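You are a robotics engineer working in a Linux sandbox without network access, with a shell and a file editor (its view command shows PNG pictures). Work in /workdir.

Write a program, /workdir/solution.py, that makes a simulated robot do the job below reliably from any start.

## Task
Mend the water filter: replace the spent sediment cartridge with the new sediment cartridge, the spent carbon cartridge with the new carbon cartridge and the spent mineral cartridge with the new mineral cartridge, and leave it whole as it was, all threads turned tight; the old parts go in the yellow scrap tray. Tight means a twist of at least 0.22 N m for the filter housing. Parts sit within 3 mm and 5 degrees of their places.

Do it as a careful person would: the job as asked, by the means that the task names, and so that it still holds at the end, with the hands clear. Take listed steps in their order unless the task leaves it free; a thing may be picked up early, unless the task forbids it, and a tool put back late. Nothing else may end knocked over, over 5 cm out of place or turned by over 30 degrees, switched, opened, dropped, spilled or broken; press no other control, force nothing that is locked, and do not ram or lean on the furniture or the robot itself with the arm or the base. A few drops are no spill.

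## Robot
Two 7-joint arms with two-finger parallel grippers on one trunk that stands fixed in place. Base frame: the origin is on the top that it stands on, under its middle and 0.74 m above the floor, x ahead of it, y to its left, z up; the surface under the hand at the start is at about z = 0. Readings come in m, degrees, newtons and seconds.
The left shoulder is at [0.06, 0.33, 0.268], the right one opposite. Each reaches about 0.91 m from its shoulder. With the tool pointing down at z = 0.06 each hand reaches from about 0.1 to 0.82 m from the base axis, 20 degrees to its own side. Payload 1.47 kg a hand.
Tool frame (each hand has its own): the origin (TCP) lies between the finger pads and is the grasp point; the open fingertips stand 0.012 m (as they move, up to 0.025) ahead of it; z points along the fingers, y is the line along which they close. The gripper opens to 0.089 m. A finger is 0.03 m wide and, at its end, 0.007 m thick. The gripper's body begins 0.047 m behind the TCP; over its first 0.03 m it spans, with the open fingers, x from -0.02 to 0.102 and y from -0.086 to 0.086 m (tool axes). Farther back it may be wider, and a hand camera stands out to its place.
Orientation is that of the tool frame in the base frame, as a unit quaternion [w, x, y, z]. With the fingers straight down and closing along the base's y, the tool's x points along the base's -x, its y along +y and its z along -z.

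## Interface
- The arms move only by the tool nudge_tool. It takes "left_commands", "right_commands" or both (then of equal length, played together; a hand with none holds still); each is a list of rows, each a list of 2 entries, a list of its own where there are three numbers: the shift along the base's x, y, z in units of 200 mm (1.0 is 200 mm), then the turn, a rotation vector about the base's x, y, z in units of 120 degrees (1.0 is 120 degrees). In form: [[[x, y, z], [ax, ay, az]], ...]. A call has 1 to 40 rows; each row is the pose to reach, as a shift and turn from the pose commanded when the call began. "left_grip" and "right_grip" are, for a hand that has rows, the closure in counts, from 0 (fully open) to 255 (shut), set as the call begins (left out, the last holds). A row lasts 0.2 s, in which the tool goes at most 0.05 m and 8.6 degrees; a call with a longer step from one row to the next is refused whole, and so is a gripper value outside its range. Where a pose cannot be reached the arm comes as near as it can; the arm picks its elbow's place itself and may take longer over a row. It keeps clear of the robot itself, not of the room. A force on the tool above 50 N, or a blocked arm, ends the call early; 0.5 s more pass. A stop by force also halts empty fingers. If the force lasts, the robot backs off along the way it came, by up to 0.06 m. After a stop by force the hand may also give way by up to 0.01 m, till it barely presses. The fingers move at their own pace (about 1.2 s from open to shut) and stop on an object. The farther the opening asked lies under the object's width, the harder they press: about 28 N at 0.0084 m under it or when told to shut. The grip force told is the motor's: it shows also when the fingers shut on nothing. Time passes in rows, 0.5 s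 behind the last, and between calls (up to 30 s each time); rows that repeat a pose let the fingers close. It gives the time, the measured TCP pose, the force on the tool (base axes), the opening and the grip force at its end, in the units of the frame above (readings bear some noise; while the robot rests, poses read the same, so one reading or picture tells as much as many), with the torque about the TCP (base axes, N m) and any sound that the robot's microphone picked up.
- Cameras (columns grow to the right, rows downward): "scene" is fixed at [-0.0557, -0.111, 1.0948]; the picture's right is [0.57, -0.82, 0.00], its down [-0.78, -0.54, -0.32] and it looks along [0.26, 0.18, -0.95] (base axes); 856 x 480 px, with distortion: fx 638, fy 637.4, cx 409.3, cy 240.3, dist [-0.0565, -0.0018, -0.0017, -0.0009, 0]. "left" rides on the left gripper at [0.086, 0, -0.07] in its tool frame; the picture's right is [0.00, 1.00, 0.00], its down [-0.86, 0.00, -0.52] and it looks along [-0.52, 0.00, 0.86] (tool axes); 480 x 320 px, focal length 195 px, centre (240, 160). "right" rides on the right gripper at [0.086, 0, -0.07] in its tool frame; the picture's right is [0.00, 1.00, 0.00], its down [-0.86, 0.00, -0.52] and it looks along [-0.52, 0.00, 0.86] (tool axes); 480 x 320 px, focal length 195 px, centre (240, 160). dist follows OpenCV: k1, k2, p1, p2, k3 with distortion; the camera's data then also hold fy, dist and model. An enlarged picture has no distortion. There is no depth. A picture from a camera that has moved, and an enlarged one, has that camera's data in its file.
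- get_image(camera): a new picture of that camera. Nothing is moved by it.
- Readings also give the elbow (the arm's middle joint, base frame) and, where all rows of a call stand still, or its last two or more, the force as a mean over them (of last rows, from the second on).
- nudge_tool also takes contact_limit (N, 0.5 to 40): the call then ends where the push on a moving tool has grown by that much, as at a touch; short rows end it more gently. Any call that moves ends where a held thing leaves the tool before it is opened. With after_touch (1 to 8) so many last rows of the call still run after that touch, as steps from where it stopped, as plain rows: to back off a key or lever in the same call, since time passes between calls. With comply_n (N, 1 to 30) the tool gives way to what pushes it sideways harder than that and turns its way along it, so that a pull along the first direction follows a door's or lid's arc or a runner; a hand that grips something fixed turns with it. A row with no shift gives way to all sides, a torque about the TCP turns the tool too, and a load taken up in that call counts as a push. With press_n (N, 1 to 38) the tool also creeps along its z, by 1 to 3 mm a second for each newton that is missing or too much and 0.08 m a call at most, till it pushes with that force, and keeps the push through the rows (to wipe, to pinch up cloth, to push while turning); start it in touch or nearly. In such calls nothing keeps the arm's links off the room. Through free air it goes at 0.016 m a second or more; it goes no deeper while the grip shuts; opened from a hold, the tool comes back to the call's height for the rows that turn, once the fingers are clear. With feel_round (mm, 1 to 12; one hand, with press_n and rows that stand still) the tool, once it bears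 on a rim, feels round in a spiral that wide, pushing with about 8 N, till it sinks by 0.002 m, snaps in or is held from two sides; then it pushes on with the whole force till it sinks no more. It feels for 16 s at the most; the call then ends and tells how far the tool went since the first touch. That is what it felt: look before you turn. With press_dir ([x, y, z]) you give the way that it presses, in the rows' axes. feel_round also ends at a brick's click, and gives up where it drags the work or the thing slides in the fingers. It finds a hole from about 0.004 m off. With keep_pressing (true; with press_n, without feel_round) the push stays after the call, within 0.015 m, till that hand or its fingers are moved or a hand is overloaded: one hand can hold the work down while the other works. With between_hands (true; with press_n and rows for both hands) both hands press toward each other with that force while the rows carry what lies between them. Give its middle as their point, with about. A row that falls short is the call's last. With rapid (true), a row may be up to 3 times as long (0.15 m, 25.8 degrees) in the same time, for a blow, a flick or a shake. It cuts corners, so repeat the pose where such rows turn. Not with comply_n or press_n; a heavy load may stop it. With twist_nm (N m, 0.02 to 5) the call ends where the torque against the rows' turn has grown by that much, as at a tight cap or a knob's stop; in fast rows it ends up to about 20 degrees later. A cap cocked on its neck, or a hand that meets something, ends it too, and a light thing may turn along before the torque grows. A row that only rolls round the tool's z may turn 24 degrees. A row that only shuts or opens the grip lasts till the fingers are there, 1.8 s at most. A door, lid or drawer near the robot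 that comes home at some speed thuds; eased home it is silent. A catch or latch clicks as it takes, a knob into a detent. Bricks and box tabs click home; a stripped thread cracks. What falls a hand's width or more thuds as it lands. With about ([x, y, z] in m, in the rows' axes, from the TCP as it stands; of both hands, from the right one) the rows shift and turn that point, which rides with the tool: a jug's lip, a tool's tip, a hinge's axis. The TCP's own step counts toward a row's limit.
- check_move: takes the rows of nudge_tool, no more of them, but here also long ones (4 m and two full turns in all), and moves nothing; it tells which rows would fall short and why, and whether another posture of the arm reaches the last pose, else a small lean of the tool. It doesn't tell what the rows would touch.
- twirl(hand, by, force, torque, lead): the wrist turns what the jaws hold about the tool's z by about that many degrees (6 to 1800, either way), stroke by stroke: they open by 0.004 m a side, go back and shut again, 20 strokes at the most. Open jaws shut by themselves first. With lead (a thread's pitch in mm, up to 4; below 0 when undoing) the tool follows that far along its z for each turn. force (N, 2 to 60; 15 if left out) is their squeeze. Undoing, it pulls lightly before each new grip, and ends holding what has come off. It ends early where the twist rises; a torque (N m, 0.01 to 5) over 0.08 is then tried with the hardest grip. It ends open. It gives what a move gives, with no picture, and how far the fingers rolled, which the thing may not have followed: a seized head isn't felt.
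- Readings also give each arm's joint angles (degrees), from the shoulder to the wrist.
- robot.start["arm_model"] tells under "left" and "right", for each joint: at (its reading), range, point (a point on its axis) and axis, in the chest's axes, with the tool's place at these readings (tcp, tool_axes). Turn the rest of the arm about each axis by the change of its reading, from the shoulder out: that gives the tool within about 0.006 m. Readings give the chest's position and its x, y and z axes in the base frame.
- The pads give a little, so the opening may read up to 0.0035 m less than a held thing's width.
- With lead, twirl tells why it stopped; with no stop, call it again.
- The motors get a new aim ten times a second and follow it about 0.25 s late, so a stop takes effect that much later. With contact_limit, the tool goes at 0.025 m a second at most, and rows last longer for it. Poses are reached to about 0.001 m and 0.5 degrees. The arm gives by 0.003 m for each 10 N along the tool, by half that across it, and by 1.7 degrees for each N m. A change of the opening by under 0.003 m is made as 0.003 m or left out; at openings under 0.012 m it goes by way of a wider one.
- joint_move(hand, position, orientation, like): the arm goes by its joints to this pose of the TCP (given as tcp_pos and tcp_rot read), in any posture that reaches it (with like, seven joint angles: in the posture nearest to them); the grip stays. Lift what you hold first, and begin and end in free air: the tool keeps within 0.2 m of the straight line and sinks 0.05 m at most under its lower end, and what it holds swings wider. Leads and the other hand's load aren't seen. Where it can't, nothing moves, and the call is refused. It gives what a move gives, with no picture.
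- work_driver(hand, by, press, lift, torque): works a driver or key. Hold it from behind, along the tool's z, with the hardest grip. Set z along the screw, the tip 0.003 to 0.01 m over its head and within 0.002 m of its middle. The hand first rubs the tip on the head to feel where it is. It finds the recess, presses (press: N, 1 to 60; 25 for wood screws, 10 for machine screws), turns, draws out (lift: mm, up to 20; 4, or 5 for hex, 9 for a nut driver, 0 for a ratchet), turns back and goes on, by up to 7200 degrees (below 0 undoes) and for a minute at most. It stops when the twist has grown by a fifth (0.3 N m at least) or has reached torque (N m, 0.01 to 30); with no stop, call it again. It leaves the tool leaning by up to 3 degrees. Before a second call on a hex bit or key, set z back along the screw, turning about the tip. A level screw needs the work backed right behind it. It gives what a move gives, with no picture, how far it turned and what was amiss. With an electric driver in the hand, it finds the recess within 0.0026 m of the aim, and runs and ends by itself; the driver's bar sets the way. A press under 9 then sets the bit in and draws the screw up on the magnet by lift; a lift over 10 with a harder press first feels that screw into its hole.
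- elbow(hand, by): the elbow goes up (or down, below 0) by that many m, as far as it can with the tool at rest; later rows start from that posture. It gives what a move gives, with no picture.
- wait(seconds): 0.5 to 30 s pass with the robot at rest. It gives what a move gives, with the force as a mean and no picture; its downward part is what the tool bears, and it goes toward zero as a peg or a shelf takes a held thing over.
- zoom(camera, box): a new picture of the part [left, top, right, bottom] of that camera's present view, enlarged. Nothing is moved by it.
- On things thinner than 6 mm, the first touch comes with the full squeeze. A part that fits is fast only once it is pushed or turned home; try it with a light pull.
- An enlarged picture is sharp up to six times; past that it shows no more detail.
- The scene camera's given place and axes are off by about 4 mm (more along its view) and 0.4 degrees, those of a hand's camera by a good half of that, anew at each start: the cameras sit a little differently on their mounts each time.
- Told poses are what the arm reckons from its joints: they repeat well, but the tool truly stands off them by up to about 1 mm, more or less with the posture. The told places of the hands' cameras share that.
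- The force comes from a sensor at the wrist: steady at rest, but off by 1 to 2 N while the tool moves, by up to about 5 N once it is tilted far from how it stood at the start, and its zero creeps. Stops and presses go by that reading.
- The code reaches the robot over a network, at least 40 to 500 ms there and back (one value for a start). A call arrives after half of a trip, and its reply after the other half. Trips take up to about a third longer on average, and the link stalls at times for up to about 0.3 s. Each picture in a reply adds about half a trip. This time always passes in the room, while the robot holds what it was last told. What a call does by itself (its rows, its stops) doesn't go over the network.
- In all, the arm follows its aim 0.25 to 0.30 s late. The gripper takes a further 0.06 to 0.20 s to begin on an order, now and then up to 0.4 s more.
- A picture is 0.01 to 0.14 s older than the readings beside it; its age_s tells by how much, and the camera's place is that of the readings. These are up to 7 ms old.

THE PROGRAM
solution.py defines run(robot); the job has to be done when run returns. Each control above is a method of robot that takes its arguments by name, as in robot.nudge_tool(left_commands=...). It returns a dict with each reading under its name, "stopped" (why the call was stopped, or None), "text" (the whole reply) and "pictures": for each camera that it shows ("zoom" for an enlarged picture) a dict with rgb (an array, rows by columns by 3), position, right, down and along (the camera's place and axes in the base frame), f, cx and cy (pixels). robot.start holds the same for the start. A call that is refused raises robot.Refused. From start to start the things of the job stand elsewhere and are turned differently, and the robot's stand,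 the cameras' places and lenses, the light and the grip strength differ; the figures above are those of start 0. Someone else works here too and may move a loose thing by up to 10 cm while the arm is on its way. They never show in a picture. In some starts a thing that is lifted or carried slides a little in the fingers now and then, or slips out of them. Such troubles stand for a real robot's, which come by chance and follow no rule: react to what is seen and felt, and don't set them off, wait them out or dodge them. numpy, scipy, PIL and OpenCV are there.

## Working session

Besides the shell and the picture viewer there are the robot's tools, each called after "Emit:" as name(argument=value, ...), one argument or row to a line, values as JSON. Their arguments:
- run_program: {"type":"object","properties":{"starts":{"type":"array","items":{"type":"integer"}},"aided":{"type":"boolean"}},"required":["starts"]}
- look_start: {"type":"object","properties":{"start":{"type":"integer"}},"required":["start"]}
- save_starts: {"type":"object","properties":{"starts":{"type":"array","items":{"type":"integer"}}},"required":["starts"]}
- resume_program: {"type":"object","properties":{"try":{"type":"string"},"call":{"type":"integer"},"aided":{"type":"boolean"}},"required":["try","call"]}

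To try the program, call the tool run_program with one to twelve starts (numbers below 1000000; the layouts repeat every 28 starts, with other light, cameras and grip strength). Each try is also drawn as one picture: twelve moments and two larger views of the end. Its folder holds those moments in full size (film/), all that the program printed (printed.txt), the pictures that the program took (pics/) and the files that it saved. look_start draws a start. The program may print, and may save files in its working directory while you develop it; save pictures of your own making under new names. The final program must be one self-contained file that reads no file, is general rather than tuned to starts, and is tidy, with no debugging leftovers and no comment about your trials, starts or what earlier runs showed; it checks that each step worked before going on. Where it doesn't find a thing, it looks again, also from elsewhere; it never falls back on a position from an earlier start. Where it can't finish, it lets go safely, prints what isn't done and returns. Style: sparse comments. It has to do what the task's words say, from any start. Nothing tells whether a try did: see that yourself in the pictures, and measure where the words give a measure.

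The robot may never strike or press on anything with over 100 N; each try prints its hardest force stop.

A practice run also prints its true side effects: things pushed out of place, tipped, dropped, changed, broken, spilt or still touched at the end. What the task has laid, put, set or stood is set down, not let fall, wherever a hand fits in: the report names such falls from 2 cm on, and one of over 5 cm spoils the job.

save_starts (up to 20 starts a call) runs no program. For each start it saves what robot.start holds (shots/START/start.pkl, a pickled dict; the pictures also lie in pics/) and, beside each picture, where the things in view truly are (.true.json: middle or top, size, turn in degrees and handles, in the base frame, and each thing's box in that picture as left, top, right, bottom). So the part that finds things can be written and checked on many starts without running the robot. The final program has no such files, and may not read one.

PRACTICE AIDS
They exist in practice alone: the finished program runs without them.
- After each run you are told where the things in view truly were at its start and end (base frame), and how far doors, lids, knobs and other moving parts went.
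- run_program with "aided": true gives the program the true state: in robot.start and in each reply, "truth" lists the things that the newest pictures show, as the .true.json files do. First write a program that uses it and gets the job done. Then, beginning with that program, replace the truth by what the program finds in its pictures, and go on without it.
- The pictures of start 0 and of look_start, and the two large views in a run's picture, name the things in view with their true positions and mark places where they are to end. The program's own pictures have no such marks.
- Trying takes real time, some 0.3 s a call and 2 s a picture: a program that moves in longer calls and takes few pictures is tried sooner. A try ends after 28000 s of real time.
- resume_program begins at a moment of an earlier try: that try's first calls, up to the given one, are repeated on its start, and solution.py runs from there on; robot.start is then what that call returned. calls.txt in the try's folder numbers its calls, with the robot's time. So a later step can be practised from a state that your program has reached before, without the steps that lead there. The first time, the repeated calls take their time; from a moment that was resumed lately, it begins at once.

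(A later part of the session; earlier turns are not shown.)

```bash
cd /workdir && cat build.sh && wc -l src/*.py && cat src/a_head.py src/b_hand.py
```

```text
#!/bin/bash
# usage: build.sh [extra files appended]
cd /workdir; cat src/a_head.py src/b_hand.py src/c_room.py src/d_see.py src/e_job.py "$@" > solution.py; python3 -c "import ast;ast.parse(open('solution.py').read())"; wc -l solution.py
   22 src/a_head.py
  224 src/b_hand.py
   32 src/c_room.py
  327 src/d_see.py
   27 src/dev_jm.py
  238 src/dev_job.py
   17 src/dev_profile.py
   23 src/dev_survey.py
  711 src/e_job.py
   57 src/z_dev.py
   50 src/z_drop.py
 1728 total
"""Replace the three cartridges of the water filter and scrap the spent ones."""
from collections import namedtuple
from functools import cached_property
from itertools import permutations, product

import cv2
import numpy as np
from scipy import ndimage, optimize
from scipy.spatial.transform import Rotation

# A part is gripped depth below its top, which shows rings of these radii. Its sides are (from, to, radius);
# its hoops are (level, radius, way of the face they bound, or 0 where they show through the glass).
Shape = namedtuple("Shape", "radius height depth rings sides hoops")
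CARTRIDGE = Shape(0.0215, 0.100, 0.016, (0.0212, 0.007), ((0.0, 0.1, 0.021),),
                  ((0.0, 0.0212, -1), (0.0, 0.007, -1), (0.1, 0.007, 1), (0.1, 0.0212, 1)))
HOUSING = Shape(0.029, 0.122, 0.010, (0.0285,), ((0.0, 0.013, 0.0268), (0.013, 0.106, 0.0253), (0.106, 0.122, 0.029)),
                ((0.0, 0.0235, 0), (0.0, 0.0268, 0), (0.013, 0.0268, 0), (0.106, 0.029, -1), (0.1215, 0.029, 1)))
STAGES = ("sediment", "carbon", "mineral")
DECK = 0.030
SEAT_SPACING = 0.100
TRAY_HALF, TRAY_RIM, TRAY_FLOOR = (0.110, 0.070), 0.035, 0.004


# ---------------------------------------------------------------- hands

# yaw turns the downward tool about z and is not wrapped; pitch raises the camera's side.
Pose = namedtuple("Pose", "pos yaw pitch")
# With the held part upright: the tool's pitch, its height over the part's foot and its offset from the part's axis.
Hold = namedtuple("Hold", "pitch rise offset")
FULL_GAP = 0.0889
HOVER = 0.23
UPPER_ARM, FOREARM, WRIST_ASIDE, WRIST_BEHIND = 0.2977, 0.351, 0.076, 0.247


def pose(x, y, z, yaw, pitch=0.0):
    return Pose(np.array([x, y, z], float), float(yaw), float(pitch))


def at_height(p, z):
    return pose(p.pos[0], p.pos[1], z, p.yaw, p.pitch)


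def raised(p, by):
    return at_height(p, p.pos[2] + by)


def turn_of(p):
    return Rotation.from_euler("ZY", [p.yaw, 180.0 + p.pitch], degrees=True)


def wrap(angle):
    return (angle + 180.0) % 360.0 - 180.0


def heading(angle):
    return np.array([np.cos(np.radians(angle)), np.sin(np.radians(angle))])


def angle_of(v):
    return np.degrees(np.arctan2(v[1], v[0]))


def dist(a, b):
    return float(np.linalg.norm(np.subtract(a, b)))


class Hand:
    """One arm. Its twist (yaw less the bearing from its column) stays clear of the wrist's ends."""

    def __init__(self, robot, name):
        self.robot, self.name = robot, name
        self.side = 1.0 if name == "left" else -1.0
        self.model = robot.start["arm_model"][name]
        self.chest = np.array(robot.start["chest position"])
        self.column = np.array(self.model["point"][0][:2])
        self.side_room = 0.3 if name == "left" else 0.005
        self.lens = Lens()
        self.reply = robot.start
        self.pose = self.measured()
        self.resting = False

    def read(self, key):
        return np.array(self.reply[f"{self.name}_{key}"], float)

    @property
    def gap(self):
        return float(self.read("finger_gap"))

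    @property
    def slipped(self):
        return "left the tool" in (self.reply.get("stopped") or "")

    def bearing(self, xy):
        return angle_of(np.asarray(xy)[:2] - self.column)

    def radius(self, xy):
        return dist(np.asarray(xy)[:2], self.column)

    def aim(self, xy, z, twist, pitch=0.0):
        return pose(xy[0], xy[1], z, self.bearing(xy) + self.side * twist, pitch)

    def usable_yaw(self, xy, yaw):
        middle = self.aim(xy, 0.0, 180.0).yaw
        return middle + wrap(yaw - middle)

    def measured(self):
        pos, (w, x, y, z) = self.read("tcp_pos"), self.read("tcp_rot")
        axes = Rotation.from_quat([x, y, z, w]).as_matrix()
        yaw = angle_of(axes[:2, 1]) - 90.0
        near = self.aim(pos, 0.0, 180.0 + self.read("joint angles")[6]).yaw
        pitch = np.degrees(np.arctan2(axes[2, 0], -axes[2, 2]))
        return Pose(pos, near + wrap(yaw - near), pitch)

    def look(self, box=None):
        reply = self.robot.zoom(camera=self.name, box=box) if box else self.robot.get_image(camera=self.name)
        return View(reply["pictures"]["zoom" if box else self.name], self.gap, self.lens, turn_of(self.pose))

    def rows(self, poses):
        back = turn_of(self.pose).inv()
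        return [[((p.pos - self.pose.pos) / 0.2).tolist(),
                 ((turn_of(p) * back).as_rotvec(degrees=True) / 120.0).tolist()] for p in poses]

    def play(self, poses, gap=None, **options):
        """Sends poses as rows; False if the hand was stopped or fell short."""
        self.resting = False
        if gap is not None:
            options[f"{self.name}_grip"] = int(round(255 * (1 - min(gap, FULL_GAP) / FULL_GAP)))
        for i in range(0, len(poses), 40):
            part = poses[i:i + 40]
            self.reply = self.robot.nudge_tool(**{f"{self.name}_commands": self.rows(part)}, **options)
            now = self.measured()
            if self.reply["stopped"] or dist(now.pos, part[-1].pos) > 0.006:
                self.pose = now
                return False
            self.pose = part[-1]
        return True

    def move(self, *stops, step=0.035, turn=8.0, **options):
        """Goes through the stops in straight lines, easing in and out."""
        points = np.array([[*p.pos, p.yaw, p.pitch] for p in (self.pose, *stops)])
        legs = np.diff(points, axis=0)
        cost = np.maximum(np.linalg.norm(legs[:, :3], axis=1) / step, np.hypot(legs[:, 3], legs[:, 4]) / turn)
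        marks = np.concatenate([[0.0], np.cumsum(cost + 1e-9)])
        count = int(np.ceil(marks[-1])) + 2
        pace = np.minimum(1.0, np.minimum(np.arange(1, count + 1), np.arange(count, 0, -1)) / 2.5)
        pace = pace if pace.sum() >= marks[-1] else np.insert(pace, count // 2, 1.0)
        times = np.cumsum(pace) / pace.sum() * marks[-1]
        path = np.column_stack([np.interp(times, marks, c) for c in points.T])
        return self.play([pose(*row) for row in path], **options)

    def feel_down(self, goal, limit):
        """Sinks until it touches; returns how far above the goal it ends."""
        if not self.move(goal, contact_limit=limit) and self.pose.pos[2] > goal.pos[2] + 0.008 and not self.slipped:
            self.move(goal, contact_limit=limit)
        return self.pose.pos[2] - goal.pos[2]

    def grip(self, gap):
        self.play([self.pose], gap=gap)
        return self.gap

    def roll(self, yaw, gap, step=22.0, shift=0.0, **options):
        """Sets the fingers, then turns about the tool's own axis."""
        count = int(np.ceil(abs(yaw - self.pose.yaw) / step))
        yaws = np.linspace(self.pose.yaw, yaw, count + 1)
        return self.play([Pose(self.pose.pos + shift, y, 0.0) for y in yaws], gap=gap, **options)

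    def links(self, angles):
        """Tool position, tool rotation and elbow position at these joint angles."""
        points = np.array([self.model["tcp"], self.model["point"][3]])
        axes = np.array(self.model["tool_axes"]).T
        turns = np.radians(angles - self.model["at"])[:, None] * self.model["axis"]
        for j, turn in reversed(list(enumerate(Rotation.from_rotvec(turns).as_matrix()))):
            moved = slice(0, 2 if j < 3 else 1)
            points[moved] = (points[moved] - self.model["point"][j]) @ turn.T + self.model["point"][j]
            axes = turn @ axes
        return points[0] + self.chest, axes, points[1] + self.chest

    def strain(self, p):
        """How awkward a pose is: infinite out of reach, or where the elbow could meet a wall at the side."""
        wrist = p.pos - turn_of(p).apply([0.0, 0.0, WRIST_BEHIND])
        radius, rise = self.radius(wrist), wrist[2] - self.chest[2]
        span = np.hypot(radius - WRIST_ASIDE, rise)
        folded = max(0.0, 0.175 - span)
        if radius < 0.152 or span > 0.643 or (folded and self.side_room < 0.3):
            return np.inf
        bend = np.arccos(np.clip((UPPER_ARM ** 2 + span ** 2 - FOREARM ** 2) / (2 * UPPER_ARM * span), -1.0, 1.0))
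        elbow = UPPER_ARM * np.cos(np.arctan2(rise, radius - WRIST_ASIDE) + bend)
        spare = self.side_room - self.side * elbow * heading(self.bearing(wrist))[1]
        if spare < 0.0:
            return np.inf
        return 0.02 * max(0.0, radius - 0.45) + 0.2 * max(0.0, 0.18 - radius) + 0.1 * (folded + max(0.0, 0.06 - spare))

    def postures(self, goal):
        """Joint angles for the pose, those first whose way there keeps the elbow off a wall at the side."""
        axes, start = turn_of(goal).as_matrix(), self.read("joint angles")
        bearing = self.bearing(goal.pos - WRIST_BEHIND * axes[:, 2])
        roll = self.side * (goal.yaw - bearing) - 180.0
        low, high = np.array(self.model["range"]).T

        def miss(angles, swivel):
            pos, now, _ = self.links(angles)
            return np.concatenate([300 * (pos - goal.pos), 40 * (now - axes).ravel(), [angles[2] - swivel]])

        found = []
        for swivel in (0.0, 12.0, 24.0, 40.0):
            guess = [-self.side * bearing - swivel, -30.0, swivel, 120.0, 0.0, 85.0, roll]
            fit = optimize.least_squares(miss, guess, args=(swivel,), method="lm", max_nfev=300)
            if fit.cost < 0.05 and np.all((low < fit.x) & (fit.x < high)):
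                out = max(self.side * (self.links(q)[2][1] - self.column[1]) for q in np.linspace(start, fit.x, 5)[2:])
                found.append((max(0.0, out - self.side_room), fit.x))
        found.sort(key=lambda f: f[0])
        return [angles for out, angles in found if out < found[0][0] + 0.02]

    def swing(self, goal):
        self.resting = False
        x, y, z, w = turn_of(goal).as_quat()
        for angles in self.postures(goal):
            try:
                self.reply = self.robot.joint_move(hand=self.name, position=goal.pos.tolist(),
                                                   orientation=[w, x, y, z], like=angles.tolist())
            except self.robot.Refused:
                continue
            if self.reply["stopped"]:
                self.pose = self.measured()
                return False
            self.pose = goal
            return True
        return False

    def travel(self, goal):
        """Rises clear of everything on the table and swings over to the goal."""
        if self.pose.pos[2] < HOVER - 0.005 and not self.move(at_height(self.pose, HOVER)):
            return False
        return self.swing(goal)

    def reaches(self, goal):
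        try:
            text = self.robot.check_move(**{f"{self.name}_commands": self.rows([goal])})["text"]
        except self.robot.Refused:
            return False
        return "short" not in text or "another posture of the arm reaches" in text

    def rest(self):
        if not self.resting:
            out = np.degrees(np.arcsin(min(self.side_room / 0.27, 0.75)))
            self.resting = self.travel(self.aim(self.column + 0.27 * heading(self.side * out), 0.58, 180.0))
```

```bash
cd /workdir && cat src/c_room.py src/d_see.py
```

```text
# ---------------------------------------------------------------- clearance

# An upright obstacle: in plan, all that lies within radius of the line from a to b.
Post = namedtuple("Post", "a b radius top")
MAST = [Post((0.0, 0.0), (-0.1, 0.0), 0.052, 0.12), Post((-0.02, 0.0), (-0.08, 0.0), 0.035, 1.0)]


def gripper_points(p, gap):
    s = gap / 2
    corner = [(0.015, s + 0.007, 0.022), (0.015, s + 0.015, 0.012), (0.015, s + 0.017, -0.022),
              (0.008, s + 0.033, -0.039), (0.008, s + 0.049, -0.054), (0.022, 0.05, -0.048),
              (0.022, 0.02, -0.048)]
    corner += [(x, y, z) for x, z in ((0.035, -0.12), (0.035, -0.16), (0.05, -0.22), (0.06, -0.28)) for y in (x / 3, x)]
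    camera = [(0.075, -0.078), (0.1, -0.066), (0.113, -0.09), (0.055, -0.1), (-0.057, -0.082)]
    points = [(i * x, j * y, z) for x, y, z in corner for i in (-1, 1) for j in (-1, 1)]
    points += [(x, y, z) for x, z in camera for y in (-0.02, 0.0, 0.02)]
    return p.pos + turn_of(p).apply(points)


def beside(xy, post):
    a, line = np.asarray(post.a), np.subtract(post.b, post.a)
    along = np.clip((xy - a) @ line / (line @ line + 1e-12), 0.0, 1.0)
    return np.linalg.norm(xy - a - along[..., None] * line, axis=-1) - post.radius


def clearance(points, posts):
    least = points[:, 2].min()
    for post in posts:
        side, above = beside(points[:, :2], post), points[:, 2] - post.top
        least = min(least, np.where(np.minimum(side, above) > 0, np.hypot(side, above), np.maximum(side, above)).min())
    return least

# ---------------------------------------------------------------- seeing

UP = np.array([0.0, 0.0, 1.0])


class Grid:
    """A patch of the table's plan; rows run along x and columns along y."""

    def __init__(self, low, high, step):
        self.low, self.step = np.array(low, float), step
        self.xy = np.stack(np.meshgrid(*(np.arange(a, b, step) for a, b in zip(low, high)), indexing="ij"), axis=-1)

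    @classmethod
    def round(cls, xy, reach, step):
        return cls(np.subtract(xy, reach), np.add(xy, reach), step)

    def at(self, z):
        return np.dstack([self.xy, np.full(self.xy.shape[:2], z)])

    def value(self, image, xy):
        return ndimage.map_coordinates(image, ((np.atleast_2d(xy) - self.low) / self.step).T, order=1, mode="nearest")

    def peaks(self, score, least):
        top = (score == ndimage.maximum_filter(score, int(0.03 / self.step))) & (score > least)
        return sorted(zip(score[top], self.xy[top]), key=lambda peak: -peak[0])


def hue(tones):
    return -np.diff(tones, axis=-1)


def slopes(tones):
    return cv2.Sobel(tones, -1, 0, 1, scale=0.125) + 1j * cv2.Sobel(tones, -1, 1, 0, scale=0.125)


def edge_field(tones, blur, soft):
    """Edges as complex numbers: the angle is twice the normal's, the size saturates at 1."""
    field = (slopes(cv2.GaussianBlur(tones, (0, 0), blur)) ** 2).mean(axis=2)
    return field / (np.abs(field) + soft ** 2)


class Lens:
    """What is learnt about a hand's camera: its offset along the tool's axes and the table's hue in it."""

    def __init__(self):
        self.offset, self.table, self.calibrated = np.zeros(3), None, False


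class View:
    def __init__(self, picture, gap, lens, turn):
        self.rgb, self.gap, self.lens = picture["rgb"], gap, lens
        self.place, self.turn = np.array(picture["position"], float), turn.as_matrix()
        self.axes = np.array([picture["right"], picture["down"], picture["along"]], float)
        self.f, self.centre = picture["f"], np.array([picture["cx"], picture["cy"]])
        self.tones = np.log(self.rgb.astype(np.float32) + 12.0)

    @property
    def eye(self):
        return self.place + self.turn @ self.lens.offset

    @cached_property
    def edges(self):
        field = edge_field(self.tones, 1.0, 0.025) if self.f < 250 else edge_field(self.tones, 1.6, 0.012)
        return np.dstack([field.real, field.imag]).astype(np.float32)

    @cached_property
    def cover(self):
        """Per pixel: whether it shows the bare table, and whether it shows the yellow tray."""
        tones = cv2.GaussianBlur(self.tones, (0, 0), 1.2)
        red, yellow = np.moveaxis(hue(tones) - self.lens.table, -1, 0)
        even = (tones[..., 1] > np.log(50.0)) & (np.abs(slopes(tones[..., 1])) < 0.05)
        bare = (np.abs(red) < 0.09) & (np.abs(yellow) < 0.13) & even
        return np.dstack([bare, (yellow > 0.35) & (red < 0.22)]).astype(np.float32)

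    def project(self, points):
        """Pixels of the points, and which of them are in the picture and clear of the fingers."""
        local = (points - self.eye) @ self.axes.T
        ray = local[..., :2] / np.maximum(local[..., 2:], 1e-3)
        uv = self.centre + self.f * ray - 0.5
        inside = np.all((uv > 1) & (uv < np.array(self.rgb.shape[1::-1]) - 2), axis=-1)
        free = (ray[..., 1] < 0.13) | ((np.abs(ray[..., 0]) < self.gap / 0.23) & (ray[..., 1] < 0.7))
        return uv.astype(np.float32), inside & free

    def sample(self, image, points):
        uv, seen = self.project(points)
        return cv2.remap(image, uv, None, cv2.INTER_LINEAR, borderMode=cv2.BORDER_REPLICATE), seen

    def trust(self, points):
        """How much this view counts at the points: most where it looks straight down."""
        sight = points - self.eye
        return (sight[..., 2] ** 2 / np.sum(sight ** 2, axis=-1)) ** 2


def table_hue(views):
    points = Grid((0.05, -0.45), (0.5, 0.35), 0.01).at(0.0)
    return np.median(np.concatenate([hue(t[seen]) for t, seen in (v.sample(v.tones, points) for v in views)]), axis=0)


def cover_votes(views, points):
    total = weight = 0.0
    for view in views:
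        cover, seen = view.sample(view.cover, points)
        trust = (seen * view.trust(points))[..., None]
        total, weight = total + trust * cover, weight + trust
    return np.moveaxis(total / (weight + 0.03), -1, 0)


def find_tray(views, grid):
    """The tray's middle and the bearing of its long side."""
    bare, yellow = cover_votes(views, grid.at(TRAY_RIM / 2))
    span = np.arange(-int(0.14 / grid.step), int(0.14 / grid.step) + 1) * grid.step
    offsets = span[:, None] + 1j * span
    angles, scores = np.arange(0.0, 180.0, 2.0), []
    for angle in angles:
        local = offsets * np.exp(-1j * np.radians(angle))
        inside = np.minimum(TRAY_HALF[0] - np.abs(local.real), TRAY_HALF[1] - np.abs(local.imag))
        kernel = np.clip(inside / grid.step + 0.5, 0.0, 1.0)
        scores.append(cv2.filter2D(yellow - bare, -1, kernel / kernel.sum(), borderType=cv2.BORDER_CONSTANT))
    near = np.maximum(np.array(scores) - np.max(scores) + 0.02, 0.0)
    middle = np.tensordot(near.sum(axis=0), grid.xy, 2) / near.sum()
    return middle, np.angle(near.sum(axis=(1, 2)) @ np.exp(2j * np.radians(angles)), deg=True) / 2


def tray_score(views, middle, angle):
    local = Grid(np.negative(TRAY_HALF), TRAY_HALF, 0.004).xy
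    points = middle + local @ [heading(angle), heading(angle + 90.0)]
    bare, yellow = cover_votes(views, np.dstack([points, np.full(points.shape[:2], TRAY_RIM / 2)]))
    return np.mean(yellow - bare)


def ring_response(field, radius):
    span = np.arange(-int(radius + 3), int(radius + 3) + 1)
    place = span[:, None] + 1j * span
    kernel = np.exp(-0.5 * ((np.abs(place) - radius) / 0.6) ** 2)
    kernel = kernel / kernel.sum() * np.exp(2j * np.angle(place))
    return sum(cv2.filter2D(part(field).astype(np.float32), -1, part(kernel).astype(np.float32))
               for part in (np.real, np.imag))


def outline(eye, centres, axes, shape):
    """Points on the edges of parts as the eye sees them, the edges' ways there, and which of them show."""
    feet, axes = (centres - shape.height / 2 * axes)[:, None], axes[:, None]
    along = np.sum((eye - feet) * axes, axis=-1, keepdims=True)
    out = eye - feet - along * axes
    far = np.linalg.norm(out, axis=-1, keepdims=True) + 1e-9
    out, across = out / far, np.cross(axes, out / far)
    points, ways, shown = [], [], []
    for (low, high, radius), sign in product(shape.sides, (-1.0, 1.0)):
        graze = np.arccos(np.minimum(radius / far, 1.0))
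        levels = np.arange(low + 0.004, high, 0.008)[:, None]
        points.append(feet + levels * axes + radius * (np.cos(graze) * out + sign * np.sin(graze) * across))
        ways.append(np.broadcast_to(axes, points[-1].shape))
        shown.append(np.ones(points[-1].shape[:2], bool))
    angle = np.radians(np.arange(0.0, 360.0, 22.5))[:, None]
    for level, radius, facing in shape.hoops:
        points.append(feet + level * axes + radius * (np.cos(angle) * out + np.sin(angle) * across))
        ways.append(np.cos(angle) * across - np.sin(angle) * out)
        near = (far * np.cos(angle) > radius) & (radius > shape.radius / 2)
        shown.append((near | (facing * (along - level) >= 0.0))[..., 0])
    return [np.concatenate(each, axis=1) for each in (points, ways, shown)]


def edge_match(view, points, ways):
    """How well the picture's edges run along the ways at the points, and which points it shows."""
    field, seen = view.sample(view.edges, points)
    step = view.project(points + 0.002 * ways)[0] - view.project(points)[0]
    twice = 2 * np.arctan2(step[..., 0], -step[..., 1])
    return field[..., 1] * np.sin(twice) - field[..., 0] * np.cos(twice), seen


def outline_score(views, centres, axes, shape):
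    total = weight = 0.0
    for view in views:
        points, ways, shown = outline(view.eye, centres, axes, shape)
        match, seen = edge_match(view, points, ways)
        trust = seen * shown * view.trust(centres)[:, None]
        total, weight = total + (trust * match).mean(axis=1), weight + trust.mean(axis=1)
    return total / (weight + 0.12)


def top_face(views, xy, z):
    """The colour of a round top, and how uneven it is."""
    ring = np.array([[[*(xy + r * heading(a)), z] for a in range(0, 360, 20)] for r in (0.012, 0.016)])
    best = sorted((v for v in views if v.project(ring)[1].all()), key=lambda v: -v.trust(ring).mean())[:4]
    if not best:
        return np.ones(3), 1.0
    tones = np.array([v.sample(v.tones, ring)[0].reshape(-1, 3) for v in best])
    return np.exp(np.median(tones, axis=(0, 1))), np.median(tones.std(axis=1).mean(axis=1))


def find_upright(views, grid, shape, foot):
    """Scores, places and top colours of what stands at this level in this shape, best first."""
    top = foot + shape.height
    points, total, weight = grid.at(top), np.zeros(grid.xy.shape[:2]), 0.0
    for view in views:
        tones, seen = view.sample(view.tones, points)
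        field = edge_field(tones, 0.6, 0.02)
        trust = view.trust(points) * ndimage.minimum_filter(seen, int(1.6 * shape.radius / grid.step), mode="nearest")
        total += trust * np.mean([ring_response(field, r / grid.step) for r in shape.rings], axis=0)
        weight += trust
    found = []
    for rings, xy in grid.peaks(total / (weight + 0.15), 0.25)[:30]:
        middle = np.array([[*xy, top - shape.height / 2]])
        colour, uneven = top_face(views, xy, top)
        found.append((rings + outline_score(views, middle, UP[None], shape)[0] - 2 * uneven, xy, colour))
    return sorted(found, key=lambda f: -f[0])


def fit_top(view, xy, z, shape, reach=0.012):
    """Score and exact place of a round top in an enlarged picture."""
    grid = Grid.round(xy, shape.radius + reach + 0.004, 0.0005)
    tones, seen = view.sample(view.tones, grid.at(z))
    field = edge_field(tones, 1.2, 0.015) * seen
    score = cv2.GaussianBlur(np.mean([ring_response(field, r / grid.step) for r in shape.rings], axis=0), (0, 0), 1.0)
    score[np.linalg.norm(grid.xy - xy, axis=-1) > reach] = 0.0
    near = np.maximum(score - 0.85 * score.max(), 1e-12)
    return score.max(), np.tensordot(near, grid.xy, 2) / near.sum()


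def stage_of(colour):
    red, green, blue = colour
    if blue > 1.25 * red:
        return "mineral"
    if blue < 0.62 * red:
        return None
    return "carbon" if green < 88 else "sediment"


def top_height(view, p, shape):
    """Height over the tool of the top of what the fingers hold, by its far rim and its hole."""
    out = np.array([[*heading(a), 0.0] for a in np.arange(0.0, 360.0, 7.5)])
    heights = np.arange(-0.022, 0.03, 0.0005)
    tops = (p.pos + heights[:, None] * UP)[:, None]
    arcs = (out[out[:, :2] @ heading(p.yaw) > 0.3], out)
    score = np.mean([edge_match(view, tops + r * arc, np.cross(UP, arc))[0].mean(axis=1)
                     for r, arc in zip(shape.rings, arcs)], axis=0)
    near = np.maximum(score - 0.9 * score.max(), 1e-12)
    return near @ heights / near.sum()


def fit_hold(view, p, shape, hold):
    """The hold that the picture shows, where it plainly differs from the expected one."""
    changes = np.array(list(product(np.arange(-39, 40, 3.0), np.arange(-0.01, 0.042, 0.002), np.arange(-0.02, 0.021, 0.002))))
    pitch, rise, offset = np.array(hold)[:, None, None] + changes.T[..., None]
    lean, ahead = np.radians(p.pitch - pitch), np.append(heading(p.yaw), 0.0)
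    axes, out = np.sin(lean) * ahead + np.cos(lean) * UP, np.cos(lean) * ahead - np.sin(lean) * UP
    scores = outline_score([view], p.pos - (rise - shape.height / 2) * axes - offset * out, axes, shape)
    slight = np.all(np.abs(changes) < [8.0, 0.013, 0.011], axis=1)
    if scores.max() < max(0.3, scores[slight].max() + 0.06):
        return hold
    return Hold(*(hold + changes[scores.argmax()]))


def collar_blueness(views, xy):
    hues = []
    for view in views:
        facing = angle_of(view.eye[:2] - xy)
        points = np.array([[[*(xy + 0.033 * heading(facing + a)), DECK + 0.01] for a in range(-60, 61, 15)]])
        tones, seen = view.sample(view.tones, points)
        if 0.06 < dist(view.eye[:2], xy) < 0.45:
            hues += list(tones[seen, 2] - tones[seen, 0])
    return np.mean(hues) if hues else 0.0


def find_seats(views, grid):
    """The three capped housings in their row, the one in the blue collar last."""
    caps = [xy for score, xy, _ in find_upright(views, grid, HOUSING, DECK)[:7] if score > 0.4]
    for first, middle, last in permutations(caps, 3):
        if abs(dist(first, last) - 2 * SEAT_SPACING) < 0.012 and dist((first + last) / 2, middle) < 0.008:
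            return [first, middle, last][::1 if collar_blueness(views, last) > collar_blueness(views, first) else -1]
    return None


def lying_axes(yaws, slopes=0.0):
    yaws, slopes = np.broadcast_arrays(np.radians(yaws), np.radians(slopes))
    return np.column_stack([np.cos(yaws) * np.cos(slopes), np.sin(yaws) * np.cos(slopes), np.sin(slopes)])


def fit_lying(views, centre, axis, shape):
    """Score, middle and axis, from foot to top, of the lying part that fits the views best near this one."""
    chance, fits = np.random.default_rng(0), []
    for top in (axis, -axis):
        state = np.array([*centre, angle_of(top), np.degrees(np.arcsin(top[2]))])
        for k in range(14):
            trials = state + 0.86 ** k * chance.normal(size=(120, 5)) * [0.003, 0.003, 0.004, 3.0, 4.0]
            trials[0] = state
            scores = outline_score(views, trials[:, :3], lying_axes(trials[:, 3], trials[:, 4]), shape)
            state = trials[scores.argmax()]
        fits.append((scores.max(), state[:3], lying_axes([state[3]], state[4])[0]))
    return max(fits, key=lambda fit: fit[0])


def find_lying(views, earlier, places, shape):
    """Scores, middles, axes and colours of what lies or leans at the places and did not in the earlier views."""
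    def batches(points):
        return np.array_split(points, len(points) // 4000 + 1)

    places = np.concatenate([batch[cover_votes(views, batch[None])[0, 0] < 0.7] for batch in batches(places + shape.radius * UP)])
    yaws = np.arange(0.0, 180.0, 10.0)
    scores = np.array([np.concatenate([outline_score(views, batch, np.tile(axis, (len(batch), 1)), shape)
                                       for batch in batches(places)]) for axis in lying_axes(yaws)])
    best = np.argsort(-scores.max(axis=0))[:1000]
    centres, axes = places[best], lying_axes(yaws[scores.argmax(axis=0)[best]])
    fresh = scores.max(axis=0)[best] - outline_score(earlier, centres, axes, shape)
    found, taken = [], []
    for i in np.argsort(-fresh):
        if len(taken) == 8 or any(dist(centres[i], centre) < 0.02 for centre in taken):
            continue
        taken.append(centres[i])
        shifts = np.array(list(product(*[np.arange(-0.02, 0.021, 0.005)] * 2, (0.0, 0.012, 0.024), range(-45, 46, 15))))
        starts, slanted = centres[i] + shifts[:, :3], lying_axes(angle_of(axes[i]), shifts[:, 3])
        leaning = outline_score(views, starts, slanted, shape).argmax()
        score, centre, axis = max(fit_lying(views, centres[i], axes[i], shape),
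                                  fit_lying(views, starts[leaning], slanted[leaning], shape), key=lambda fit: fit[0])
        score -= 0.7 * max(0.0, outline_score(earlier, centre[None], axis[None], shape)[0])
        body = (centre + np.linspace(-0.04, 0.04, 17)[:, None] * axis)[None]
        colour = np.exp(np.median([view.sample(view.tones, body)[0] for view in views], axis=(0, 1, 2)))
        found.append((1.8 * score, centre, axis, colour))
    return found


def unlike(colour, known):
    if known is None:
        return 0.0
    ratio = np.log(colour / known)
    return max(0.0, np.linalg.norm(hue(ratio)) - 0.15) + 0.5 * max(0.0, abs(ratio.mean()) - 0.5)
```

```bash
cd /workdir && sed -n 1,380p src/e_job.py
```

```text
# ---------------------------------------------------------------- the job

# axis runs from foot to top of a part that lies, and is None where it stands.
Goal = namedtuple("Goal", "kind xy foot cost axis", defaults=(0.0, None))
TABLE_AREA = ((-0.06, -0.8), (0.68, 0.62))
STATIONS = ((0.30, 0.33, 90, 270), (0.32, 0.06, 60, 210))
SPARE_STATIONS = ((0.48, 0.18, 100, 230), (0.22, 0.14, 130, 200))
TOP_BOX, HELD_BOX = [150, 90, 330, 230], [150, 165, 330, 305]
LOOK_DROP = 0.078
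CARRY_FOOT = 0.2
LOWEST_GRASP = 0.0305
THREAD_RISE, THREAD_TURN, THREAD_Z = 0.006, 670.0, 0.145
SNUG, TIGHT = 0.27, 0.34


class Failed(Exception):
    pass


class Lost(Exception):
    """The part is not where it should be, or no longer in the fingers."""


class Part:
    def __init__(self, name, shape, xy, foot, colour=None):
        self.name, self.shape, self.xy, self.foot, self.colour = name, shape, np.array(xy), foot, colour
        self.axis = None
        self.threaded = self.tight = self.seated = self.missing = False

    @property
    def top(self):
        if self.axis is None:
            return self.foot + self.shape.height
        return self.foot + 2 * self.shape.radius + abs(self.axis[2]) * self.shape.height / 2

    @property
    def wide(self):
        return 2 * self.shape.radius + 0.022

    def post(self):
        half = 0.0 if self.axis is None else self.axis[:2] * (self.shape.height / 2 - 0.01)
        return Post(self.xy - half, self.xy + half, self.shape.radius, self.top)

    def stands_on(self, seat):
        return self.axis is None and dist(self.xy, seat) < 0.007


def tool_poses(hand, shape, hold, goal):
    """The poses of the tool at which a part that is held so is at the goal."""
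    if goal.axis is None:
        centre = np.append(goal.xy, goal.foot + shape.height / 2)
        turns = [(hand.aim(goal.xy, 0.0, twist).yaw, 0.0) for twist in range(75, 301, 15)]
    else:
        centre = np.append(goal.xy, goal.foot + shape.radius)
        turns = [(hand.usable_yaw(goal.xy, angle_of(sign * goal.axis)), sign * lean_of(goal.axis)) for sign in (1.0, -1.0)]
    arm = [hold.offset, 0.0, hold.rise - shape.height / 2]
    return [Pose(centre + Rotation.from_euler("ZY", [yaw, lean], degrees=True).apply(arm), yaw, hold.pitch + lean)
            for yaw, lean in turns if -50.0 < hold.pitch + lean < 67.0]


def lean_of(axis):
    return np.degrees(np.arccos(axis[2]))


def lying_hold(shape, axis, sign, pitch, inset):
    """The hold on a lying part, with the hand's camera toward its foot (sign 1) or its top (sign -1)."""
    return Hold(pitch - sign * lean_of(axis), shape.height - inset, -sign * (LOWEST_GRASP - shape.radius))


class Job:
    def __init__(self, robot):
        self.robot = robot
        self.left, self.right = self.hands = Hand(robot, "left"), Hand(robot, "right")
        self.hand = self.held = None
        self.parts, self.views, self.barred, self.blocked = [], [], [], []

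    # ------------------------------------------------------------ the room

    def use(self, hand):
        for other in self.hands:
            if other is not hand:
                other.rest()
        self.hand = hand

    def look_round(self, hand, stations):
        self.use(hand)
        views = []
        for x, y, first, second in stations:
            if hand.travel(pose(x, y * hand.side, 0.37, first * hand.side)):
                views.append(hand.look())
                hand.roll(second * hand.side, None)
                views.append(hand.look())
        if views and hand.lens.table is None:
            hand.lens.table = table_hue(views)
        self.views += views

    def survey(self):
        for hand in reversed(self.hands):
            hand.move(at_height(hand.pose, 0.4))
        fine, self.map = Grid(*TABLE_AREA, 0.002), Grid(*TABLE_AREA, 0.005)
        for stations in (STATIONS, SPARE_STATIONS):
            for hand in self.hands:
                self.look_round(hand, stations)
            caps = find_upright(self.views, fine, HOUSING, DECK)[:4]
            calibrated = all([hand.lens.calibrated or self.calibrate(hand, caps) for hand in reversed(self.hands)])
            self.seats, self.tray = find_seats(self.views, fine) if calibrated else None, find_tray(self.views, self.map)
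            unseen = ["the filter"] * (self.seats is None) + ["the tray"] * int(tray_score(self.views, *self.tray) < 0.5)
            if not unseen:
                self.map_walls()
                new = self.find_new(fine)
                unseen = [f"the new {stage} cartridge" for stage in STAGES if stage not in new]
            if not unseen:
                break
        else:
            raise Failed("cannot see " + ", ".join(unseen))
        self.new = [new[stage] for stage in STAGES]
        self.spent = [Part(f"spent {stage} cartridge", CARTRIDGE, xy, DECK) for stage, xy in zip(STAGES, self.seats)]
        self.housings = [Part(f"{stage} housing", HOUSING, xy, DECK) for stage, xy in zip(STAGES, self.seats)]
        for housing in self.housings:
            housing.threaded = True
        self.parts = self.housings + self.spent + self.new
        self.map_filter()
        self.map_clutter()

    def calibrate(self, hand, caps):
        """Two looks at a cap from opposite sides show how the camera sits on its mount."""
        self.use(hand)
        top = DECK + HOUSING.height
        for score, xy, _ in sorted(caps, key=lambda cap: hand.radius(cap[1]) - cap[0]):
            start = hand.aim(xy, top + LOOK_DROP, 90.0)
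            if score < 0.25 or hand.strain(start) == np.inf or not hand.travel(start):
                continue
            first = fit_top(hand.look(TOP_BOX), xy, top, HOUSING, 0.022)
            hand.roll(start.yaw + 180.0 * hand.side, None)
            second = fit_top(hand.look(TOP_BOX), xy, top, HOUSING, 0.022)
            if min(first[0], second[0]) > 0.4:
                hand.lens.offset = turn_of(start).inv().apply([*(second[1] - first[1]) / 2, 0.0])
                hand.lens.calibrated = True
                return True
        return False

    def find_new(self, grid):
        """The new cartridges by stage; what is doubtful from afar gets a look from near."""
        new = {}
        for score, xy, colour in find_upright(self.views, grid, CARTRIDGE, 0.0)[:7]:
            if score < 0.7 and len(new) < len(STAGES):
                closer = find_upright(self.views_over(xy), Grid.round(xy, 0.05, 0.002), CARTRIDGE, 0.0)
                score, xy, colour = closer[0] if closer else (score, xy, colour)
            stage = stage_of(colour)
            if score >= 0.7 and stage and stage not in new:
                new[stage] = Part(f"new {stage} cartridge", CARTRIDGE, xy, 0.0, colour)
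        return new

    def map_walls(self):
        """Walls may stand half a metre to the right of the filter and behind it; the forearm needs room beside the elbow."""
        self.wall, behind = min(y for _, y in self.seats) - 0.51, self.seats[0][0] + 0.45
        self.fixed = MAST + [Post(hand.column, hand.column, 0.065, 0.4) for hand in self.hands]
        self.fixed += [Post((-2.0, self.wall - 1.0), (2.0, self.wall - 1.0), 1.02, 2.0),
                       Post((behind + 1.0, -2.0), (behind + 1.0, 2.0), 1.02, 2.0)]
        self.right.side_room = max(0.02, self.right.column[1] - self.wall - 0.16)

    def map_filter(self):
        first, _, last = self.seats
        row = (last - first) / dist(last, first)
        back, tap = np.array([-row[1], row[0]]), last + 0.075 * row
        self.deck = Post(first - 0.015 * row, last + 0.055 * row, 0.062, DECK)
        self.filter = [self.deck, Post(tap + 0.03 * back, tap - 0.045 * back, 0.006, 0.177)]
        self.filter += [Post(seat, seat, 0.036, DECK + 0.015) for seat in self.seats]

    def map_clutter(self):
        explained = self.room_at(self.map.xy, self.posts()) < 0.03
        explained |= np.linalg.norm(self.map.xy - self.tray[0], axis=-1) < 0.11
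        bare = cover_votes(self.views, self.map.at(0.0))[0]
        clutter = ndimage.binary_opening((bare < 0.3) & ~explained, iterations=2)
        inside, outside = (ndimage.distance_transform_edt(mask) * self.map.step for mask in (clutter, ~clutter))
        self.clutter_gap = outside - inside

    def posts(self, *but):
        middle, angle = self.tray
        corners = [middle + i * TRAY_HALF[0] * heading(angle) + j * TRAY_HALF[1] * heading(angle + 90.0)
                   for i, j in ((1, 1), (1, -1), (-1, -1), (-1, 1))]
        rims = [Post(a, b, 0.004, TRAY_RIM) for a, b in zip(corners, corners[1:] + corners[:1])]
        return self.fixed + self.filter + rims + [part.post() for part in self.parts if part not in but and not part.missing]

    @staticmethod
    def room_at(xy, posts):
        return np.min([beside(xy, post) for post in posts], axis=0)

    def free_room(self, xy, part):
        """How far the places are from all else; a lying part keeps room for the hand round it."""
        lying = [o.post()._replace(radius=0.1) for o in self.parts if o is not part and o.axis is not None]
        return np.minimum(self.room_at(xy, self.posts(part) + lying), self.map.value(self.clutter_gap, xy))

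    def in_tray_axes(self, xy):
        middle, angle = self.tray
        return np.array([heading(angle), heading(angle + 90.0)]) @ (xy - middle)

    def tray_margin(self, xy):
        return np.min(TRAY_HALF - np.abs(self.in_tray_axes(xy)))

    def level(self, xy):
        if self.tray_margin(xy) > 0.0:
            return TRAY_FLOOR
        return DECK if beside(xy, self.deck) < -0.005 else 0.0

    def scrapped(self, part):
        flat = part.axis is None or abs(part.axis[2]) < 0.2
        return flat and self.tray_margin(part.xy) > 0.015 and part.foot < 0.02

    # ------------------------------------------------------------ planning

    def unblocked(self, goals):
        return [goal for goal in goals if all(dist(goal.xy, xy) > 0.025 for xy in self.blocked)]

    def table_goals(self, part, near, radius):
        xy = self.map.xy[::4, ::4].reshape(-1, 2)
        xy = xy[(xy[:, 0] > 0.05) & (xy[:, 0] < 0.58) & (np.linalg.norm(xy - near, axis=1) < 0.6)]
        room = self.free_room(xy, part) - radius
        cramp = np.max([0.3 - np.linalg.norm(xy - hand.column, axis=1) for hand in self.hands], axis=0)
        cost = 0.05 * np.linalg.norm(xy - near, axis=1) + 0.3 * np.maximum(0.075 - room, 0.0) + 0.05 * np.maximum(cramp, 0.0)
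        goals = []
        for i in np.argsort(cost):
            if room[i] > 0.025 and self.tray_margin(xy[i]) < 0.0 and all(dist(xy[i], g.xy) > 0.05 for g in goals):
                goals.append(Goal("table", xy[i], 0.0, cost[i]))
        return self.unblocked(goals)[:14]

    def tray_goals(self, part):
        middle, angle = self.tray
        along, across = lying_axes([angle, angle + 90.0])
        spots = [(a * along + b * across, None) for a, b in product((-0.066, 0.0, 0.066), (-0.029, 0.029))]
        if part.axis is not None:
            spots += [(a * along, sign * axis) for a, sign, axis in product((-0.045, 0.045), (1.0, -1.0), (along, across))]
        others, goals = [other.post() for other in self.parts if other is not part], []
        for offset, axis in spots:
            body = middle + offset[:2] + np.outer((-0.04, 0.0, 0.04), np.zeros(2) if axis is None else axis[:2])
            if self.room_at(body, others).min() > part.shape.radius + 0.009:
                goals.append(Goal("tray", body[1], TRAY_FLOOR, 0.0, axis))
        return self.unblocked(goals)

    def layovers(self, part):
        """Open places where the part can be laid so that a hand can then stand it up."""
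        shape, goals = part.shape, []
        stands = self.table_goals(part, part.xy, shape.radius)
        spots = self.table_goals(part, part.xy, shape.height / 2 - 0.015)
        axes = lying_axes(np.arange(0.0, 360.0, 30.0))
        for hand, pitch in product(self.hands, (45.0, 58.0)):
            hold = lying_hold(shape, axes[0], 1.0, pitch, 0.015)
            standing = self.best_place(hand, part, hold, stands)[0]
            for goal in (spot._replace(axis=axis) for spot in spots for axis in axes):
                goals.append(goal._replace(cost=-standing - self.best_place(hand, part, hold, [goal])[0]))
        return sorted((goal for goal in goals if goal.cost < np.inf), key=lambda goal: goal.cost)[:40]

    def rate(self, hand, part, p, foot, gap):
        """How good a pose is for taking or leaving the part; minus infinity if it will not do."""
        other = min(o.radius(p.pos) for o in self.hands if o is not hand)
        strain = max(hand.strain(p), hand.strain(raised(p, CARRY_FOOT - foot)))
        barred = any(h is hand and abs(q.pitch - p.pitch) < 6 and dist(q.pos[:2], p.pos[:2]) < 0.02 and abs(q.yaw - p.yaw) < 20
                     for h, q in self.barred)
        if barred or other < 0.17 or strain == np.inf:
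            return -np.inf
        points = gripper_points(p, gap)
        covered = [o for o in self.parts if part.shape is HOUSING and o.stands_on(p.pos[:2])]
        room = clearance(points, self.posts(part, *covered))
        depth = 0.01 - self.map.value(self.clutter_gap, points[:, :2])
        risk = np.max(np.where(depth > 0.0, np.minimum(0.06 + 4.0 * depth, 0.28) - points[:, 2], 0.0), initial=0.0)
        if room < 0.002 or (risk > 0.07 and part.axis is not None):
            return -np.inf
        twist = hand.side * (p.yaw - hand.bearing(p.pos))
        awkward = strain + 3e-5 * abs(twist - 180.0) + 0.15 * max(0.0, 0.34 - other) + 0.0004 * abs(p.pitch)
        return min(room, 0.02) - 0.15 * risk - awkward

    def best_place(self, hand, part, hold, goals):
        """Score, pose and goal of the best way to have the part on one of the goals."""
        options = ((self.rate(hand, part, p, goal.foot, part.wide) - goal.cost, p, goal)
                   for goal in goals for p in tool_poses(hand, part.shape, hold, goal))
        return max(options, key=lambda option: option[0], default=(-np.inf, None, None))

    def grasps(self, hand, part):
        """Score, pose and hold of the ways to take the part."""
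        shape = part.shape
        if part.axis is None:
            pitches = (0.0,) if part.threaded else (0.0, -12.0, -22.0, 15.0)
            holds = [(Hold(pitch, shape.height - shape.depth, 0.0), None) for pitch in pitches]
        else:
            tops = (part.axis,) if shape is HOUSING else (part.axis, -part.axis)
            insets = (0.02, 0.055, 0.095) if shape is HOUSING else (0.02, 0.05)
            ways = [*product((1.0,), (45.0, 58.0), (0.015, 0.03)), *product((1.0, -1.0), (-25.0, 0.0, 22.0), insets)]
            holds = [(lying_hold(shape, top, *way), top) for top in tops for way in ways]
        for hold, axis in holds:
            score, p, _ = self.best_place(hand, part, hold, [Goal("table", part.xy, part.foot, 0.0, axis)])
            if score > -np.inf:
                yield score, p, hold

    def reachable(self, hand, p, foot):
        high = raised(p, CARRY_FOOT - foot)
        if hand.postures(high) and hand.reaches(p) and hand.reaches(high):
            return True
        self.barred.append((hand, p))
        return False

    def plan(self, part, goals):
        """The hand, grasp and hold that bring the part to one of the goals, or None."""
        for _ in range(25 if goals else 0):
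            plans = []
            for hand in self.hands:
                for score, grasp, hold in self.grasps(hand, part):
                    more, place, goal = self.best_place(hand, part, hold, goals)
                    plans.append((score + more + 0.001 * hand.side, hand, grasp, hold, place, goal))
            score, hand, grasp, hold, place, goal = max(plans, key=lambda plan: plan[0], default=(-np.inf,) * 6)
            if score == -np.inf:
                break
            self.use(hand)
            if self.reachable(hand, grasp, part.foot) and self.reachable(hand, place, goal.foot):
                return hand, grasp, hold
        return None

    def choices(self, part, goals, near, sure):
        """Lists of goals, the most wanted first. Only a part whose hold is sure goes on a seat."""
        yield [goal for goal in goals() if sure or goal.kind != "seat"]
        yield self.table_goals(part, near, part.shape.radius)
        if part.axis is not None:
            yield self.layovers(part)

    # ------------------------------------------------------------ handling

    def spot(self, hand, part):
        """Measures where the standing part under the hand is."""
        view = hand.look(TOP_BOX)
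        score, xy = fit_top(view, part.xy, part.top, part.shape)
        if score < (0.42 if part.shape is HOUSING else 0.6):
            raise Lost(part)
        part.xy, part.colour = xy, top_face([view], xy, part.top)[0]

    def reach_round(self, hand, part, grasp):
        """Brings the open fingers round the part; False if the arm does not get over it."""
        if not hand.travel(at_height(grasp, max(HOVER, part.top + LOOK_DROP))):
            self.barred.append((hand, grasp))
            return False
        hand.move(at_height(grasp, part.top + LOOK_DROP if part.axis is None else HOVER), gap=part.wide)
        if part.axis is None:
            self.spot(hand, part)
            grasp = pose(*part.xy, grasp.pos[2], grasp.yaw, grasp.pitch)
            hand.move(at_height(grasp, part.top + 0.04))
        if hand.feel_down(grasp, 5.0) > 0.005:
            self.barred.append((hand, grasp))
            raise Lost(part)
        return True

    def check_hold(self, hand, part):
        if hand.slipped or not -0.014 < hand.gap - 2 * part.shape.radius < 0.004:
            part.xy, self.held = hand.pose.pos[:2], None
            raise Lost(part)

    def carry(self, part, goals, near):
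        """Takes the part to one of the goals, or else to a better place on the table."""
        sure = part.axis is None
        plan = next(filter(None, (self.plan(part, choice) for choice in self.choices(part, goals, near, sure))), None)
        if not plan:
            return self.make_room(part)
        hand, grasp, hold = plan
        if not self.reach_round(hand, part, at_height(grasp, THREAD_Z) if part.threaded else grasp):
            return
        if part.threaded:
            self.unscrew(hand, part)
        hand.grip(0.0)
        self.check_hold(hand, part)
        self.held, high = part, grasp.pos[2] + CARRY_FOOT - part.foot
        first_top = top_height(hand.look(HELD_BOX), hand.pose, part.shape) if sure else np.nan
        for _ in range(10):
            hand.move(at_height(hand.pose, high), step=0.025)
            self.check_hold(hand, part)
            places = (self.best_place(hand, part, hold, choice) for choice in self.choices(part, goals, near, sure))
            _, place, goal = next((option for option in places if option[0] > -np.inf), (None,) * 3)
            if place is None:
                break
            above = raised(place, CARRY_FOOT - goal.foot)
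            arrived, high = hand.swing(above), above.pos[2]
            self.check_hold(hand, part)
            if not arrived:
```

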